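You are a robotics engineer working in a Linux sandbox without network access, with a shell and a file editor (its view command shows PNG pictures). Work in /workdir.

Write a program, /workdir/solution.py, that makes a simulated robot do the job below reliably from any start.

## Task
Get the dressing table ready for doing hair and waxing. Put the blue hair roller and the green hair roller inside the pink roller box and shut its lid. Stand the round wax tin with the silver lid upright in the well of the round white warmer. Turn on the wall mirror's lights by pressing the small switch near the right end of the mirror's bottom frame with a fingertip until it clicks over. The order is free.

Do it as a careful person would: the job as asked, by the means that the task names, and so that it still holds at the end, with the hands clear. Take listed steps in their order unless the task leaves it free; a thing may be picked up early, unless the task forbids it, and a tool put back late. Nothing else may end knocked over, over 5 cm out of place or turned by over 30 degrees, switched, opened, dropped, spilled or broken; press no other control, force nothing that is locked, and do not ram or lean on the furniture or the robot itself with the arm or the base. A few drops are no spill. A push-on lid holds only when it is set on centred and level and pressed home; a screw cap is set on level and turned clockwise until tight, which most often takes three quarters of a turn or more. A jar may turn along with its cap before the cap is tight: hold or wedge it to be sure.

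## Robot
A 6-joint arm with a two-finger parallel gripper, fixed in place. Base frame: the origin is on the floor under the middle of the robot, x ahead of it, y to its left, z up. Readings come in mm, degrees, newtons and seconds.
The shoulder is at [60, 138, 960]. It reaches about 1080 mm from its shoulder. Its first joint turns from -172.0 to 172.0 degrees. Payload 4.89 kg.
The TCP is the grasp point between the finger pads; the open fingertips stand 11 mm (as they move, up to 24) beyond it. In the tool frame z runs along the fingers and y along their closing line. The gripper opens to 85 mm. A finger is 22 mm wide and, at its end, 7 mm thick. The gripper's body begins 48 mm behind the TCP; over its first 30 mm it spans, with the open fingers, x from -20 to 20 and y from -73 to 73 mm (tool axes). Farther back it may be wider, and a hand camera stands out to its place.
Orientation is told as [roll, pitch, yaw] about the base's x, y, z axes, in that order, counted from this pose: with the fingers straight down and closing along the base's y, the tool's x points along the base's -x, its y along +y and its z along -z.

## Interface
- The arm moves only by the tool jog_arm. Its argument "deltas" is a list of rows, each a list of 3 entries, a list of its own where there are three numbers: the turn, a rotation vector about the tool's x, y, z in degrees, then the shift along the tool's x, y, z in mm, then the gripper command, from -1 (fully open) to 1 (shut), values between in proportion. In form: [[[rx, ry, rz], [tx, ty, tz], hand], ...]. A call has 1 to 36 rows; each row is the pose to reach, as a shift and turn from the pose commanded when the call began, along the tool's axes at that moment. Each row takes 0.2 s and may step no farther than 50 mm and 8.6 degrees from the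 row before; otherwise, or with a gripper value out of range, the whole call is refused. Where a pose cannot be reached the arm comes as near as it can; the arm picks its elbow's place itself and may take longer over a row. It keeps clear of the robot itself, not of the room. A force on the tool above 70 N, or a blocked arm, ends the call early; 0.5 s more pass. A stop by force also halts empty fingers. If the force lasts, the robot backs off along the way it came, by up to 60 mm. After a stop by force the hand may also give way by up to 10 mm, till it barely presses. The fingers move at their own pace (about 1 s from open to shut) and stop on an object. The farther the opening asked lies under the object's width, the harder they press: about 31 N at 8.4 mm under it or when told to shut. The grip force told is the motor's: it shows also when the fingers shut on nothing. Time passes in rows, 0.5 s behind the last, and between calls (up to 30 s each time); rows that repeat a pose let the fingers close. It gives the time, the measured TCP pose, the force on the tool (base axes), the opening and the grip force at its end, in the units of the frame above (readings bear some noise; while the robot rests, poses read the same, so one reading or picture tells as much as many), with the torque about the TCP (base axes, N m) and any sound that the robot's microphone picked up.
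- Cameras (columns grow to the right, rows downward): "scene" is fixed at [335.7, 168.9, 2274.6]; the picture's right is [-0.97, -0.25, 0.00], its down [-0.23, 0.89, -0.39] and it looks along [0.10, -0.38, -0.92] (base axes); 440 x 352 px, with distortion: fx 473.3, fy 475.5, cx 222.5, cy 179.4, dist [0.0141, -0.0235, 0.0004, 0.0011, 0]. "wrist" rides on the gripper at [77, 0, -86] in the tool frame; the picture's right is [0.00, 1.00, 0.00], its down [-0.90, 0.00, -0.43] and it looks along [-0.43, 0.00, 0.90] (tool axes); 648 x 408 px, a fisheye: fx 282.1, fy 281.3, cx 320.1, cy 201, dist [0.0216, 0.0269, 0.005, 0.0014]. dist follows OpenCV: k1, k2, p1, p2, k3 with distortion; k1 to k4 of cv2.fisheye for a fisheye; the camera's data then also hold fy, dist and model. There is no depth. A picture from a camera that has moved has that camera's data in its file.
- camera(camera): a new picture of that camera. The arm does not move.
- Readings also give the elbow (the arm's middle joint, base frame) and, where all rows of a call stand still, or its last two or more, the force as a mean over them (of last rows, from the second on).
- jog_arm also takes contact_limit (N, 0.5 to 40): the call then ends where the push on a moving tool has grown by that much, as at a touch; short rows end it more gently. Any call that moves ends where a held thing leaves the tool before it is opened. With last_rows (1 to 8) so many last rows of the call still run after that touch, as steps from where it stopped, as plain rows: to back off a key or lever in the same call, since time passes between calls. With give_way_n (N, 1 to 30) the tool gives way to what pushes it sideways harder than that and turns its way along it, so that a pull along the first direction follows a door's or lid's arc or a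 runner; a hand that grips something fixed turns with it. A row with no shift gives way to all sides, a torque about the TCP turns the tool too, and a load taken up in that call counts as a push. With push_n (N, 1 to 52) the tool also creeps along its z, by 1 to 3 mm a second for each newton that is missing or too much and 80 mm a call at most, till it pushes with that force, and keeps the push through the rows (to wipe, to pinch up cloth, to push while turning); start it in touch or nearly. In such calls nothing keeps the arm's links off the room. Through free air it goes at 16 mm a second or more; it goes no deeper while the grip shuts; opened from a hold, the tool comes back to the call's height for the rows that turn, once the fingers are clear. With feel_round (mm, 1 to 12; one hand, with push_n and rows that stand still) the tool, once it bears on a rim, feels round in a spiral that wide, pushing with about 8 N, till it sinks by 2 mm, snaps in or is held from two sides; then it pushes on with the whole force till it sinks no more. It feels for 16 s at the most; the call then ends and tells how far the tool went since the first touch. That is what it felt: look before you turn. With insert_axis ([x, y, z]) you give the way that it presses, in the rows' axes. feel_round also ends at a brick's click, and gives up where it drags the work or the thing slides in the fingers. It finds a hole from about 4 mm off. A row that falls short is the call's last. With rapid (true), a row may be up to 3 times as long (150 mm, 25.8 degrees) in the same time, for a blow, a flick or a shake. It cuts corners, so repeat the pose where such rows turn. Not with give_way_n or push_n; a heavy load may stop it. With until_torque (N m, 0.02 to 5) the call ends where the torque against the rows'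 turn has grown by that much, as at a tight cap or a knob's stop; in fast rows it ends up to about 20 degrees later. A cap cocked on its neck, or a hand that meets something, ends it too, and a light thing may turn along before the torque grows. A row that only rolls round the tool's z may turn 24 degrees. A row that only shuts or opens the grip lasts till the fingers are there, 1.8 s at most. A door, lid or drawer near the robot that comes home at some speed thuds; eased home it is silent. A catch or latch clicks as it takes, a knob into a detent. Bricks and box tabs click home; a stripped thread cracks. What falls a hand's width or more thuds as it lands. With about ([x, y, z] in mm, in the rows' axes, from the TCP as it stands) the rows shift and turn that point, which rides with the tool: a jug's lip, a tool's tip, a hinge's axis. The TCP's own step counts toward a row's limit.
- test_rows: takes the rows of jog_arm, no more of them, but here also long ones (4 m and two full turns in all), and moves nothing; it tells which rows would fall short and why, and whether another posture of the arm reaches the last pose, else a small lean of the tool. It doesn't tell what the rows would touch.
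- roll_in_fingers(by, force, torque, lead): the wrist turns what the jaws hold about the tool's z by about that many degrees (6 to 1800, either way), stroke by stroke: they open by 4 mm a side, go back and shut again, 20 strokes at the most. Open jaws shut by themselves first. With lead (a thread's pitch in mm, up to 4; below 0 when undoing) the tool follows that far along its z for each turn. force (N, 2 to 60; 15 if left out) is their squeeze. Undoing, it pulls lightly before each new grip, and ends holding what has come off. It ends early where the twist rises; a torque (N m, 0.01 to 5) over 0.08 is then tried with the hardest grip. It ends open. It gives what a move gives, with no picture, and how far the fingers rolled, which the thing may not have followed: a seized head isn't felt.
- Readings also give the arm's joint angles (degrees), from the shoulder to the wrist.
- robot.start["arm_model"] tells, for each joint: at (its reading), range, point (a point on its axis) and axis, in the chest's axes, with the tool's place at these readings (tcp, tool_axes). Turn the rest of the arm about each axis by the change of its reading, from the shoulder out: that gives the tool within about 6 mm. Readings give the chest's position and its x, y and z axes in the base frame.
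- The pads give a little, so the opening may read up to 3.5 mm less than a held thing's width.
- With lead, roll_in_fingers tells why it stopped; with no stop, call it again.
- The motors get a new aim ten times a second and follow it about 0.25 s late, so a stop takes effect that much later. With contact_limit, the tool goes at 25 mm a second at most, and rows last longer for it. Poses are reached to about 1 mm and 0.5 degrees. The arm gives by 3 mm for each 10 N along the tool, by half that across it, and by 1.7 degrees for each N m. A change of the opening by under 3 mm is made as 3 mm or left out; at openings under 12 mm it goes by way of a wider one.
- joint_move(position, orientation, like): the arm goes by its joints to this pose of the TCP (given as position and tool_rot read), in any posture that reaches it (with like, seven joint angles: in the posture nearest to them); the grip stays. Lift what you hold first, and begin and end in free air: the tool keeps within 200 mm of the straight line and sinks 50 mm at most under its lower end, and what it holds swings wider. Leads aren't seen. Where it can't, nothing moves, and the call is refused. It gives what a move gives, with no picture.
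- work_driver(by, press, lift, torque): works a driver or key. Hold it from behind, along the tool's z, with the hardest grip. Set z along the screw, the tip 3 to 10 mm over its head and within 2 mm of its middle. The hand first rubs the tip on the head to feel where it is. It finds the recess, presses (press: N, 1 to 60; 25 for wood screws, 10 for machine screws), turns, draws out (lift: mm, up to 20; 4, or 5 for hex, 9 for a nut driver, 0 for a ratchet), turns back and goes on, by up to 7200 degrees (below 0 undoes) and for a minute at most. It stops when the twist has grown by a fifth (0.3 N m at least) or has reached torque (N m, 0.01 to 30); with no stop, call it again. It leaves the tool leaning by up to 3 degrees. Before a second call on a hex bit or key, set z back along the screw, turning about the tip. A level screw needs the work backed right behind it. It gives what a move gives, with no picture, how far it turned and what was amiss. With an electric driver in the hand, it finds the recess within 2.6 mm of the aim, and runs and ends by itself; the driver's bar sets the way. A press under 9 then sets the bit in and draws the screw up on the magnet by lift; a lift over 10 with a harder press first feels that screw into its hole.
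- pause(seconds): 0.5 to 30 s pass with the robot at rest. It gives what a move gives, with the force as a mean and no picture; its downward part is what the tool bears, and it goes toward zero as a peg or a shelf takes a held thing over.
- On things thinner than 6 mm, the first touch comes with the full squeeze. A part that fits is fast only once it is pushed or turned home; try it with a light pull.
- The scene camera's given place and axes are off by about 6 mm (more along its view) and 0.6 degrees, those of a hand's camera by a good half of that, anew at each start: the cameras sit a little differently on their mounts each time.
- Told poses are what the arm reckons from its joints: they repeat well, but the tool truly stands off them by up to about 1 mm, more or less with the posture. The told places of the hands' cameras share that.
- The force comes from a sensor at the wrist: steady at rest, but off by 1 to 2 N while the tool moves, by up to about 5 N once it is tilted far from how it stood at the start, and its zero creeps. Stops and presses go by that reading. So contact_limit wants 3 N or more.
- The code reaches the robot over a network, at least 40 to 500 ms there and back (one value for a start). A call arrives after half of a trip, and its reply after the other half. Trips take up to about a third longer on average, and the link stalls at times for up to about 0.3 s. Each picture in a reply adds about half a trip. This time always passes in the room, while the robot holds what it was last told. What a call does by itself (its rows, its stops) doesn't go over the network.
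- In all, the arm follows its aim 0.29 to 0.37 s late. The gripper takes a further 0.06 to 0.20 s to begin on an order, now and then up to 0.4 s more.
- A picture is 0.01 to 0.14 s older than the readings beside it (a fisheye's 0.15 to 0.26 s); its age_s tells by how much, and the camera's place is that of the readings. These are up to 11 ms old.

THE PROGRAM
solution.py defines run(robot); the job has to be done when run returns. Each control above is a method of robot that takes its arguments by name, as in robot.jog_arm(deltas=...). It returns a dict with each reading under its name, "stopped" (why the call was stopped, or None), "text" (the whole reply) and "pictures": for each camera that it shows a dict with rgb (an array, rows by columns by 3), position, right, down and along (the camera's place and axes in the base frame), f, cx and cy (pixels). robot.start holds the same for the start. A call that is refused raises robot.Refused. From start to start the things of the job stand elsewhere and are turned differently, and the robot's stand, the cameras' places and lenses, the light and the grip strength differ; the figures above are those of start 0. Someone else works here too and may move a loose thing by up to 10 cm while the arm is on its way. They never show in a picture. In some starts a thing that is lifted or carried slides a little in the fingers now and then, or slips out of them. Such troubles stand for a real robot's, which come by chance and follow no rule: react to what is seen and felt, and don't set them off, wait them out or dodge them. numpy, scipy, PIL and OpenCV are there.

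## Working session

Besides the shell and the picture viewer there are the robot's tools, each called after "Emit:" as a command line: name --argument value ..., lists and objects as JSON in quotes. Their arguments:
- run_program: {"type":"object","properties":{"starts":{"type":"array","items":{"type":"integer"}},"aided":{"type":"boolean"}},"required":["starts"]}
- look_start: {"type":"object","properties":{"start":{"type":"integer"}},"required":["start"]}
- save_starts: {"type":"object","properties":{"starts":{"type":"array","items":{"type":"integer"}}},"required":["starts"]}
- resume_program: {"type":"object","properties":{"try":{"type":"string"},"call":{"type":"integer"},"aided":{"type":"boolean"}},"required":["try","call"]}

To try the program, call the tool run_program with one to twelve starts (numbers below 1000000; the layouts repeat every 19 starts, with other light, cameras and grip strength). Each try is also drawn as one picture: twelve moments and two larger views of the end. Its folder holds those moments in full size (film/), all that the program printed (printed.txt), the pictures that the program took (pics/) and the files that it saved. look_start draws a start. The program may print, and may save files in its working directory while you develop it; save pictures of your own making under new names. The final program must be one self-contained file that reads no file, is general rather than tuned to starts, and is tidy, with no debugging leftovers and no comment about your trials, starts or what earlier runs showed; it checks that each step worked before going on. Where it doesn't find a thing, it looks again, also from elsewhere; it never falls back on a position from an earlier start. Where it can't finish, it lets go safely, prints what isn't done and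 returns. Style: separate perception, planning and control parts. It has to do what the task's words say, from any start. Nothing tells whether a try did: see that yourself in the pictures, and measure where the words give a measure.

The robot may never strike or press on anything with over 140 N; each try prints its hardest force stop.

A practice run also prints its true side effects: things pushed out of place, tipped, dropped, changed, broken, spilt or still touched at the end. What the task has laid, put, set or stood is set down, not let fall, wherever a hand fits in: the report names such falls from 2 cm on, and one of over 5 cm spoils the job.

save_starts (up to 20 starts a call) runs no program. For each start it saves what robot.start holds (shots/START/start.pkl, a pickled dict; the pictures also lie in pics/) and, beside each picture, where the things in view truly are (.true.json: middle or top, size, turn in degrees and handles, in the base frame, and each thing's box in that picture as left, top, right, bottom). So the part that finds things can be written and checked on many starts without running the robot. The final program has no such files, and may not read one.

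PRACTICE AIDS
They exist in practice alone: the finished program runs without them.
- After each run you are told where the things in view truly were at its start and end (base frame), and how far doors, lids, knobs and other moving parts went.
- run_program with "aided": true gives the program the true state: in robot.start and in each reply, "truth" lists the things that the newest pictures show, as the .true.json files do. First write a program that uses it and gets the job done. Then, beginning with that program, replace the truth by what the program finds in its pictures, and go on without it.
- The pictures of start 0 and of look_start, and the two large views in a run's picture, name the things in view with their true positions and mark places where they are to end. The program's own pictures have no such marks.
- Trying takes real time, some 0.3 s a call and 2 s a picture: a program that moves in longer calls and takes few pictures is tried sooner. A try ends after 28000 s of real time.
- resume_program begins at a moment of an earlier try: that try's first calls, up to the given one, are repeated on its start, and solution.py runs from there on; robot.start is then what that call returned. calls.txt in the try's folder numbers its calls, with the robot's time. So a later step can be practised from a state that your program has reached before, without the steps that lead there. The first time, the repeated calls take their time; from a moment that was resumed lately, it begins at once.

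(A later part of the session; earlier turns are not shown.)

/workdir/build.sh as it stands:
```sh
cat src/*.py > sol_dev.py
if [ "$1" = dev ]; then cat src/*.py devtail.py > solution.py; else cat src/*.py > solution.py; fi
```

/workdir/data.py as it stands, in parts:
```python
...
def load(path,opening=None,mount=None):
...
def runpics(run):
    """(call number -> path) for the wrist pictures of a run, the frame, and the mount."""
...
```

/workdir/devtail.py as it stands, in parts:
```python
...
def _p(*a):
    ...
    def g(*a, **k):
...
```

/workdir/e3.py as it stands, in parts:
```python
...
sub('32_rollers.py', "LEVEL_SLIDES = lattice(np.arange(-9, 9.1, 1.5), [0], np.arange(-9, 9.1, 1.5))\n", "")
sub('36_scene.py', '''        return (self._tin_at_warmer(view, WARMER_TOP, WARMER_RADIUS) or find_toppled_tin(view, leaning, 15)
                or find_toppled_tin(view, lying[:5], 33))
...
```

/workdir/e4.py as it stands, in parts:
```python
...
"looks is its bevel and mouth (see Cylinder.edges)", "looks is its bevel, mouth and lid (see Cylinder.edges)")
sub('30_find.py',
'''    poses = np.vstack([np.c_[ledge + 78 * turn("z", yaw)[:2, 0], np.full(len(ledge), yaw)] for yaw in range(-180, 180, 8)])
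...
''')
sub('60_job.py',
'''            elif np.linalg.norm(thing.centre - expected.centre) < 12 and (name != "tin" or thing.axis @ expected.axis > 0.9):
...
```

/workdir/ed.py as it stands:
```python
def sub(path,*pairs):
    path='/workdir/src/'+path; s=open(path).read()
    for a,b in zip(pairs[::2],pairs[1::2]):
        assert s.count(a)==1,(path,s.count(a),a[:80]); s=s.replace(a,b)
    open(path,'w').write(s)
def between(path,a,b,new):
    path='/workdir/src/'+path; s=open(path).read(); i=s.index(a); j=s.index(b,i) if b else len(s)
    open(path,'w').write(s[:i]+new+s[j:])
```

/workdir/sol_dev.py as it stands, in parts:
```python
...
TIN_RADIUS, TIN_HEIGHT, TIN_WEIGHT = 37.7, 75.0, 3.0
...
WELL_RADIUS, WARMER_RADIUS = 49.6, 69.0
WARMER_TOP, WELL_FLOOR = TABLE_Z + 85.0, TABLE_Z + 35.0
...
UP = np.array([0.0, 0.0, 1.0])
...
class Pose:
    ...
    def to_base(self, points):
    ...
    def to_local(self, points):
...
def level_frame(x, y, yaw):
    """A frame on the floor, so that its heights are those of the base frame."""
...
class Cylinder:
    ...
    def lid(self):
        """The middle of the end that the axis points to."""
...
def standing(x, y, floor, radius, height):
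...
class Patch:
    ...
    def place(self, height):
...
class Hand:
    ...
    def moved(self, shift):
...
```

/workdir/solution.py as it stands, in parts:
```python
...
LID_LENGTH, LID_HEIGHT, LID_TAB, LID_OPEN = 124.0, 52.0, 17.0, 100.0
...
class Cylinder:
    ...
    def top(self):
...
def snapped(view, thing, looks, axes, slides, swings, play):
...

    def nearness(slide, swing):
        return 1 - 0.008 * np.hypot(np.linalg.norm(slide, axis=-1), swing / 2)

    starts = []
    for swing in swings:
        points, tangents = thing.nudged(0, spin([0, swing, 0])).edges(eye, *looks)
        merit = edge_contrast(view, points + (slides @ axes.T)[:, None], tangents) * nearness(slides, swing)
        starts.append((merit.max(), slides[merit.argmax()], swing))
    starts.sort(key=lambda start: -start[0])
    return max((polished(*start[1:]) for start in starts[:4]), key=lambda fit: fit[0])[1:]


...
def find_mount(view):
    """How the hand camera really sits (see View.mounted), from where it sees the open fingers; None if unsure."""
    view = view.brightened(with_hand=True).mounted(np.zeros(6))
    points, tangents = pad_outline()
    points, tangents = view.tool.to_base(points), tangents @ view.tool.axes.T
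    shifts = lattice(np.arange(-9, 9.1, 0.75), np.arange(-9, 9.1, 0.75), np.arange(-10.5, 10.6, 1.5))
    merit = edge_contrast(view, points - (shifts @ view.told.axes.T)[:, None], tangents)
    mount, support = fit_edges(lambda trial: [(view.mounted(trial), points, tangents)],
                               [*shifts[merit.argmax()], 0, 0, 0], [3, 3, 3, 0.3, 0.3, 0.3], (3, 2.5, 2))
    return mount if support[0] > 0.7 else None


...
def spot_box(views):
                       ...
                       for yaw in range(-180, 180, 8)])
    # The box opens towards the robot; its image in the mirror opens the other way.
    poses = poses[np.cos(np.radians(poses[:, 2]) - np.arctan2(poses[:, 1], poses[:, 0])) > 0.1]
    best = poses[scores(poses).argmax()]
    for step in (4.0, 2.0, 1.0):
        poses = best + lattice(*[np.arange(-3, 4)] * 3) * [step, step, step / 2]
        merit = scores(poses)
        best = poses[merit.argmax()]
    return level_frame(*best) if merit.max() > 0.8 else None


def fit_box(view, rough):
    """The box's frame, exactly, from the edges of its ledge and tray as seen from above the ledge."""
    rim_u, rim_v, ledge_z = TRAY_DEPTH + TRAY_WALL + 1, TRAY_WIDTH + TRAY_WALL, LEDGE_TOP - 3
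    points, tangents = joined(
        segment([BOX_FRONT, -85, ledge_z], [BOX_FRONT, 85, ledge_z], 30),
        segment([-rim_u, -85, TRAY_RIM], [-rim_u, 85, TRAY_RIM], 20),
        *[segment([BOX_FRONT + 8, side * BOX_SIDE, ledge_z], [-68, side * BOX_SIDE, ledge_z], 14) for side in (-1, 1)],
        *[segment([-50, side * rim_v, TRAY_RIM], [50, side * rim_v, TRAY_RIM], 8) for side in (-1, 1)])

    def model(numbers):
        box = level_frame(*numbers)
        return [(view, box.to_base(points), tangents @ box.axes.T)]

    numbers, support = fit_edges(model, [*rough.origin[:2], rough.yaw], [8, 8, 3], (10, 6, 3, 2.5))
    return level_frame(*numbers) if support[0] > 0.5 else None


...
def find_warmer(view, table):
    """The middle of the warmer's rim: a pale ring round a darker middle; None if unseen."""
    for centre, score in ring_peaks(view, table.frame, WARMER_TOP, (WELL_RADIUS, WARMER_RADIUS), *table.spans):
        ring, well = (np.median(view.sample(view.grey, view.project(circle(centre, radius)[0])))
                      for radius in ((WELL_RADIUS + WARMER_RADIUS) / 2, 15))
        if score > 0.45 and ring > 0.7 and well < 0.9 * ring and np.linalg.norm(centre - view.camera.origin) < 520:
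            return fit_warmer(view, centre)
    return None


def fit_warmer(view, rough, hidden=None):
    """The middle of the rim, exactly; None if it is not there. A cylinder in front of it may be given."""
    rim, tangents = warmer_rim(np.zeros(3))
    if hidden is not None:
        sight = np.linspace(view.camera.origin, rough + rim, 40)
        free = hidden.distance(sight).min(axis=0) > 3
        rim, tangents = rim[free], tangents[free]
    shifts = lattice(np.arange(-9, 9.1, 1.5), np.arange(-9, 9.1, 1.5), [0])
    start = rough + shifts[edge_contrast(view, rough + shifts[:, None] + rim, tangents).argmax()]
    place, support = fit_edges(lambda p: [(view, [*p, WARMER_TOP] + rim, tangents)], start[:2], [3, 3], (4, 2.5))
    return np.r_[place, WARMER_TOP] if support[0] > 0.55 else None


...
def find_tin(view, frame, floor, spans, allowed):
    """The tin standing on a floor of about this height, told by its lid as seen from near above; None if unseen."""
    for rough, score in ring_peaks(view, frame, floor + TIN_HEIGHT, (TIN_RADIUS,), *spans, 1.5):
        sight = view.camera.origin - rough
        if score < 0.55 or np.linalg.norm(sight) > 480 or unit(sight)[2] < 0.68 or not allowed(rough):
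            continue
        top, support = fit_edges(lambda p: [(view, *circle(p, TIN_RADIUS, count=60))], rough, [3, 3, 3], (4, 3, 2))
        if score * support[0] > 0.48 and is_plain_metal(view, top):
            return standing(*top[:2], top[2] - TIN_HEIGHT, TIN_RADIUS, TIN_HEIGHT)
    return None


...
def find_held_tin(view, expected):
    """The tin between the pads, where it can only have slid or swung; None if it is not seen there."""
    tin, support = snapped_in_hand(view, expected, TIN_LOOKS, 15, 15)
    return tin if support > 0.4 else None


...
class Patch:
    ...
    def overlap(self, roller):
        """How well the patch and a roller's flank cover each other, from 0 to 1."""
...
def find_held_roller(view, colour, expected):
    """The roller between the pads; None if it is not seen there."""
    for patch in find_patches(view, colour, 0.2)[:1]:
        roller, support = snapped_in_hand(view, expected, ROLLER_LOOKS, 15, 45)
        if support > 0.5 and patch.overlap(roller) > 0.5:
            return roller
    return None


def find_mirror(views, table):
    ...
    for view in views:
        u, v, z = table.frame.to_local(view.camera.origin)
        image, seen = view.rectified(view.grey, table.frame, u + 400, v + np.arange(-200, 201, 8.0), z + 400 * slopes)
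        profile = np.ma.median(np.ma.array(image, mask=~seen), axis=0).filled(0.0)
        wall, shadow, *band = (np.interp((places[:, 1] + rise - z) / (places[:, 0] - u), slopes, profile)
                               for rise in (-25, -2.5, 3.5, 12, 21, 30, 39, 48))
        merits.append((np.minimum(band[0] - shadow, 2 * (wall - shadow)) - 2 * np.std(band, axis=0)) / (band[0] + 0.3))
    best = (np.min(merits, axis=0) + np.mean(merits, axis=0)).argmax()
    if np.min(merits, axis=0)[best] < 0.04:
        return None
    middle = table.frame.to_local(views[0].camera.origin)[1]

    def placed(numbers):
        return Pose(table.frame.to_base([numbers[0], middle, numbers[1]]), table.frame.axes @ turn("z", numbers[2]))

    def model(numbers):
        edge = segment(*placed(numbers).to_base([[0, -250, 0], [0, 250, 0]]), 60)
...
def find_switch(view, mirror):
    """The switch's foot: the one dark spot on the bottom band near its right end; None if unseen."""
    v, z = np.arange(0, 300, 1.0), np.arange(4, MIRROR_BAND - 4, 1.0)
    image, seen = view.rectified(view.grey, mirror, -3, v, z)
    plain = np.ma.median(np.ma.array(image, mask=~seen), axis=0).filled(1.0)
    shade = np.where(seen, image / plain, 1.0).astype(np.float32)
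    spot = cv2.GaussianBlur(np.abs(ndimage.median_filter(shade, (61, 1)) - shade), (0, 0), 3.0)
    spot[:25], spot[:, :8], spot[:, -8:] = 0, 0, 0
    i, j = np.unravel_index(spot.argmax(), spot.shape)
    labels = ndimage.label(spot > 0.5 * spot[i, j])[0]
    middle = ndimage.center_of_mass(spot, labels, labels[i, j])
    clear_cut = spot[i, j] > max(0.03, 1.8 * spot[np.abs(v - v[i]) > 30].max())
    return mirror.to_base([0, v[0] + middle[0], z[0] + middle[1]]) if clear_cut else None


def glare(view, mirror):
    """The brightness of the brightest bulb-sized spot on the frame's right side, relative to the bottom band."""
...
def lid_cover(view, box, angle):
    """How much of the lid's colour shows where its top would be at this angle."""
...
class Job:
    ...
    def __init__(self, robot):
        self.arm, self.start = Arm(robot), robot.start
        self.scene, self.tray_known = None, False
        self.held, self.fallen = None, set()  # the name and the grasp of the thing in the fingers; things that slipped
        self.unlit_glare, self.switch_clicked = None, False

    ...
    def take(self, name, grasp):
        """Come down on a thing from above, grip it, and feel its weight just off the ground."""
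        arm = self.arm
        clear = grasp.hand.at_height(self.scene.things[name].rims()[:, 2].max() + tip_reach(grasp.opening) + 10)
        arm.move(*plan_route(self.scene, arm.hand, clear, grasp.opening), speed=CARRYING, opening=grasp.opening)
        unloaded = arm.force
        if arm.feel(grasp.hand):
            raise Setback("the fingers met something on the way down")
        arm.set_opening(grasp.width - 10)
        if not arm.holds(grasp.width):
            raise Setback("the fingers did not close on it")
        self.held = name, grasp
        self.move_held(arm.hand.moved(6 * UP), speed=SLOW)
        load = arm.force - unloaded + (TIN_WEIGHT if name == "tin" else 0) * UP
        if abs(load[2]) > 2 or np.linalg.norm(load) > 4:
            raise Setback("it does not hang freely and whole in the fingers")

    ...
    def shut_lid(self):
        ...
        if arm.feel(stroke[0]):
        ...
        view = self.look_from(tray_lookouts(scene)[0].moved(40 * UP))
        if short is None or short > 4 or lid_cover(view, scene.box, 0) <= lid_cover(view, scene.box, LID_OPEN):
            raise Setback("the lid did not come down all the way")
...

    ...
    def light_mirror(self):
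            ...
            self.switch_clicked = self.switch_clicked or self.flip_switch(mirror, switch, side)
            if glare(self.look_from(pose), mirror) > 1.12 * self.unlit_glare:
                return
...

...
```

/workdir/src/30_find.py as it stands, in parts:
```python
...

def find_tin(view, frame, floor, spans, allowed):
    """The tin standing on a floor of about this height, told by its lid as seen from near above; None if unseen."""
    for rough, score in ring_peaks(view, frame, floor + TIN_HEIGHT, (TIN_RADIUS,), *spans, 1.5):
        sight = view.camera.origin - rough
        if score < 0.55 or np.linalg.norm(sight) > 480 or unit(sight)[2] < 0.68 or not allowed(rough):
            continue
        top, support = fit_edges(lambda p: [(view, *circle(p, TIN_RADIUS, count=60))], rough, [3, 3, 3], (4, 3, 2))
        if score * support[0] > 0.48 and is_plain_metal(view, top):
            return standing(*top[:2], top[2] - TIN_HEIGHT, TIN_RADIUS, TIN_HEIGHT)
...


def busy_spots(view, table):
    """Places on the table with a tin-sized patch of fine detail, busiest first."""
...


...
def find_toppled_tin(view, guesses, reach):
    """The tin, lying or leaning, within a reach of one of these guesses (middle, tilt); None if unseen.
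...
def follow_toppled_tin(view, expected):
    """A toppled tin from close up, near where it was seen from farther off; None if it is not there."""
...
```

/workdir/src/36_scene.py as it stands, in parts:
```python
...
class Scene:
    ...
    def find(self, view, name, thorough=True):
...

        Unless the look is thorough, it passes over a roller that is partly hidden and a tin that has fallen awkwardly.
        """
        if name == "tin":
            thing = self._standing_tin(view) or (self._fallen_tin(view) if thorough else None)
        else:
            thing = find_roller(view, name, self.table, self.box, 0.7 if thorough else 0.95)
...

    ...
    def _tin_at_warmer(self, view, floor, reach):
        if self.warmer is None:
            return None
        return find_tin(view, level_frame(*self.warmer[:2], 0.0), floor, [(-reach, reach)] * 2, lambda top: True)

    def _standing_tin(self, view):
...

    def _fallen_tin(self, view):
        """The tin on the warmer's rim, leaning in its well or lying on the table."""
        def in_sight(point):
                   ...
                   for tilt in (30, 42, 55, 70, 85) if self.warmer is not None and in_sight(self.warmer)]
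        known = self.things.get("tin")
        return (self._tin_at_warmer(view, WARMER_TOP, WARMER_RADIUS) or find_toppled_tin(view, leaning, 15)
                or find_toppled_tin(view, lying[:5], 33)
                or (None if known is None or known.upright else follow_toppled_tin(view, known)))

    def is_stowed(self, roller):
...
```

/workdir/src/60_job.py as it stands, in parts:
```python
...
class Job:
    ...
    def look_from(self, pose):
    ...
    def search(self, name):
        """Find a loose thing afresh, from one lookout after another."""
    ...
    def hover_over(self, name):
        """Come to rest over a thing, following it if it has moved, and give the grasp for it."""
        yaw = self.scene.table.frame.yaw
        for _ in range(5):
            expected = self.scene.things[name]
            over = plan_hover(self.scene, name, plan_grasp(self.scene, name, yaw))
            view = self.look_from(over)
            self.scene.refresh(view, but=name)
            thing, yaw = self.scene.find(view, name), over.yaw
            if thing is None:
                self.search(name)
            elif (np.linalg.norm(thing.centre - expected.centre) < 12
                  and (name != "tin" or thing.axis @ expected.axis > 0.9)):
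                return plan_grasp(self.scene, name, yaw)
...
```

View /workdir/v/a.png

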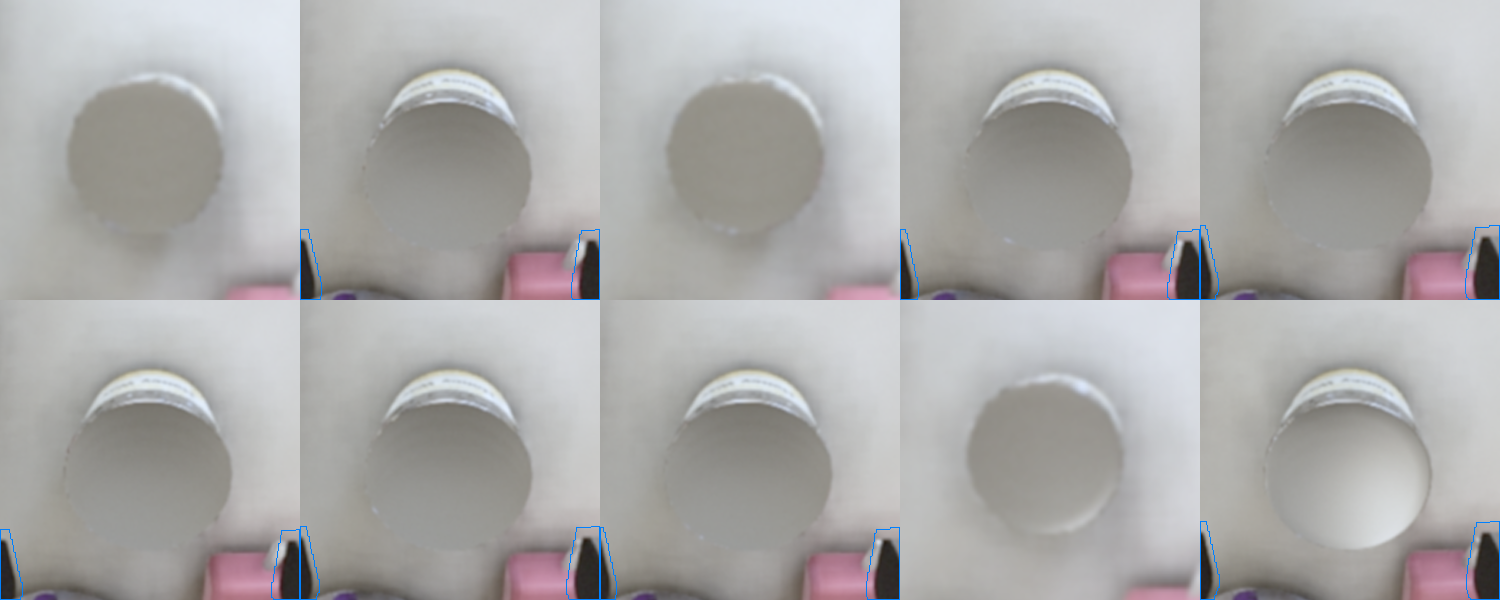

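```bash
cd /workdir; export OMP_NUM_THREADS=1; cat > e5.py <<'E'
from ed import *
sub('30_find.py',
'''def find_tin(view, frame, floor, spans, allowed):
    """The tin standing on a floor of about this height, told by its lid as seen from near above; None if unseen."""
''','''def find_tin(view, frame, floor, spans, allowed=lambda top: True, least=0.48):
    """The tin standing on a floor of about this height, told by its lid as seen from near above; None if unseen.

    The least evidence asked for is 1 for a lid whose whole outline shows.
    """
''',
"if score < 0.55 or np.linalg.norm(sight) > 480", "if score < least or np.linalg.norm(sight) > 480",
"if score * support[0] > 0.48 and", "if score * support[0] > least and",
'''def busy_spots(view, table):''','''def find_tin_near(view, place, floor, reach, **evidence):
    return find_tin(view, level_frame(*place[:2], 0.0), floor, [(-reach, reach)] * 2, **evidence)


def follow_standing_tin(view, expected):
    """A standing tin near where it was seen before, even if its lid blends in with the shadow round it."""
    return find_tin_near(view, expected.centre, expected.lid[2] - TIN_HEIGHT, 12, least=0.24)


def busy_spots(view, table):''')
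sub('36_scene.py',
'''            thing = self._standing_tin(view) or (self._fallen_tin(view) if thorough else None)
''','''            thing = self._standing_tin(view) or (self._awkward_tin(view) if thorough else None)
''',
'''it passes over a roller that is partly hidden and a tin that has fallen awkwardly.''',
'''it passes over a roller that is partly hidden and a tin that is faint or fallen.''',
'''        if self.warmer is None:
            return None
        return find_tin(view, level_frame(*self.warmer[:2], 0.0), floor, [(-reach, reach)] * 2, lambda top: True)
''','''        return None if self.warmer is None else find_tin_near(view, self.warmer, floor, reach)
''',
'''    def _fallen_tin(self, view):
''','''    def _awkward_tin(self, view):
        known = self.things.get("tin")
        if known is None:
            return self._fallen_tin(view)
        if known.upright:
            return follow_standing_tin(view, known) or self._fallen_tin(view)
        return self._fallen_tin(view) or follow_toppled_tin(view, known)

    def _fallen_tin(self, view):
''',
'''        known = self.things.get("tin")
        return (self._tin_at_warmer(view, WARMER_TOP, WARMER_RADIUS) or find_toppled_tin(view, leaning, 15)
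                or find_toppled_tin(view, lying[:5], 33)
                or (None if known is None or known.upright else follow_toppled_tin(view, known)))
''','''        return (self._tin_at_warmer(view, WARMER_TOP, WARMER_RADIUS) or find_toppled_tin(view, leaning, 15)
                or find_toppled_tin(view, lying[:5], 33))
''')
sub('60_job.py',
'''        """Come to rest over a thing, following it if it has moved, and give the grasp for it."""
        yaw = self.scene.table.frame.yaw
''','''        """Come to rest over a thing and give its grasp. Follows it if it has moved, and goes higher if it is missed."""
        yaw, rise = self.scene.table.frame.yaw, 0.0
''',
'''            view = self.look_from(over)
''','''            view = self.look_from(over.moved(rise * UP))
''',
'''            if thing is None:
                self.search(name)
''','''            if thing is None:
                rise += 35
                self.search(name)
''')
E
python3 e5.py; sh build.sh dev; awk 'length>120{print FILENAME":"FNR": "$0}' src/*.py; cat > t34.py <<'E'
from data import *
P,F,m=runpics('020_start56'); rng=np.random.default_rng(0)
for k in (60,64,68,72,76,84,88,92,96,100):
    v=load(P[k],85,m); e=S.standing(*F.to_base([-185.8+rng.normal(0,3),-140.8+rng.normal(0,3),0])[:2],780+rng.normal(0,3),S.TIN_RADIUS,75)
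    r=S.follow_standing_tin(v,e)
    fp=0;n=0
    for u in np.arange(-290,-100,25):
        for w in np.arange(-260,60,25):
            if np.hypot(u+186,w+141)>25: n+=1; fp+=S.follow_standing_tin(v,S.standing(*F.to_base([u,w,0])[:2],780,S.TIN_RADIUS,75)) is not None
    print(k,r and F.to_local(r.centre).round(1),fp,n)
E
python3 t34.py
```

```text
60 [-184.2 -140.8  817.4] 0 101
64 [-186.5 -141.5  819.8] 0 101
68 [-184.2 -140.8  817.2] 0 101
72 [-186.4 -141.4  820. ] 0 101
76 [-184.1 -140.7  816.6] 0 101
84 [-184.2 -141.   817.5] 0 101
88 [-186.3 -141.4  820.5] 0 101
92 [-186.2 -141.1  819.5] 0 101
96 [-184.2 -140.6  817.3] 0 101
100 [-185.6 -140.7  817.9] 0 101
```

```bash
cd /workdir; export OMP_NUM_THREADS=1; cat > margins.py <<'E'
s=open('solution.py').read()
def ins(line,expr,name):
    global s
    assert s.count(line)==1,line
    i=s.index(line); j=s.rfind('\n',0,i)+1; ind=s[j:i]
    s=s[:j]+f'{ind}_p("M {name}", np.round({expr},3))\n'+s[j:]
ins('return mount if support[0] > 0.7','support[0]','mount>0.7')
ins('return level_frame(*best) if merit.max() > 0.8','merit.max()','spot>0.8')
ins('return level_frame(*numbers) if support[0] > 0.5','support[0]','box>0.5')
ins('return fit_warmer(view, centre)','score','warmer>0.45')
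ins('return fit_warmer(view, centre)','ring','ring>0.7')
ins('return fit_warmer(view, centre)','well/ring','well<0.9')
ins('return np.r_[place, WARMER_TOP] if support[0] > 0.55','support[0]','rim>0.55')
ins('return standing(*top[:2], top[2] - TIN_HEIGHT','score*support[0]','tin>0.48')
ins('return tin if support > 0.4 else None','support','heldtin>0.4')
ins('if support > 0.5 and patch.overlap(roller) > 0.5','support','heldroller>0.5')
ins('if np.min(merits, axis=0)[best] < 0.04','np.min(merits, axis=0)[best]','mirror>0.04')
ins('return mirror.to_base([0, v[0] + middle[0]','spot[i,j]','switch>0.03')
ins('return mirror.to_base([0, v[0] + middle[0]','spot[i,j]/spot[np.abs(v - v[i]) > 30].max()','switchratio>1.8')
ins('if glare(self.look_from(pose), mirror) > 1.12','self.unlit_glare','unlit')
ins('if short is None or short > 4 or lid_cover','[short or -99,lid_cover(view, scene.box, 0) - lid_cover(view, scene.box, LID_OPEN)][1]','lid>0')
ins('if abs(load[2]) > 2 or','abs(load[2])','load<2')
ins('if abs(load[2]) > 2 or','np.linalg.norm(load)','loadnorm<4')
open('solution.py','w').write(s)
E
sh build.sh dev; python3 margins.py; python3 -c "import solution"; rm -f log.txt; cat > audit.py <<'E'
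import re,glob,sys,numpy as np,collections
M=collections.defaultdict(list)
for r in sys.argv[1:]:
  for f in sorted(glob.glob(f'runs/{r}_*/log.txt')):
    st=f.split('start')[1].split('/')[0]; g=[]
    for l in open(f):
        m=re.search(r'\] M (\S+) (\S+)',l)
        if m: M[m[1]].append((float(m[2]),st))
        m=re.search(r'glare -> (\S+)',l)
        if m: g.append(float(m[1]))
    if len(g)>1: M['glare>1.12'].append((round(g[-1]/g[0],2),st))
for k,v in M.items():
    v.sort(reverse='<' in k); print(k,len(v),'med',np.median([x for x,_ in v]).round(2),' '.join(f'{x}@{s}' for x,s in v[:6]))
E
```

```text
(no output)
```

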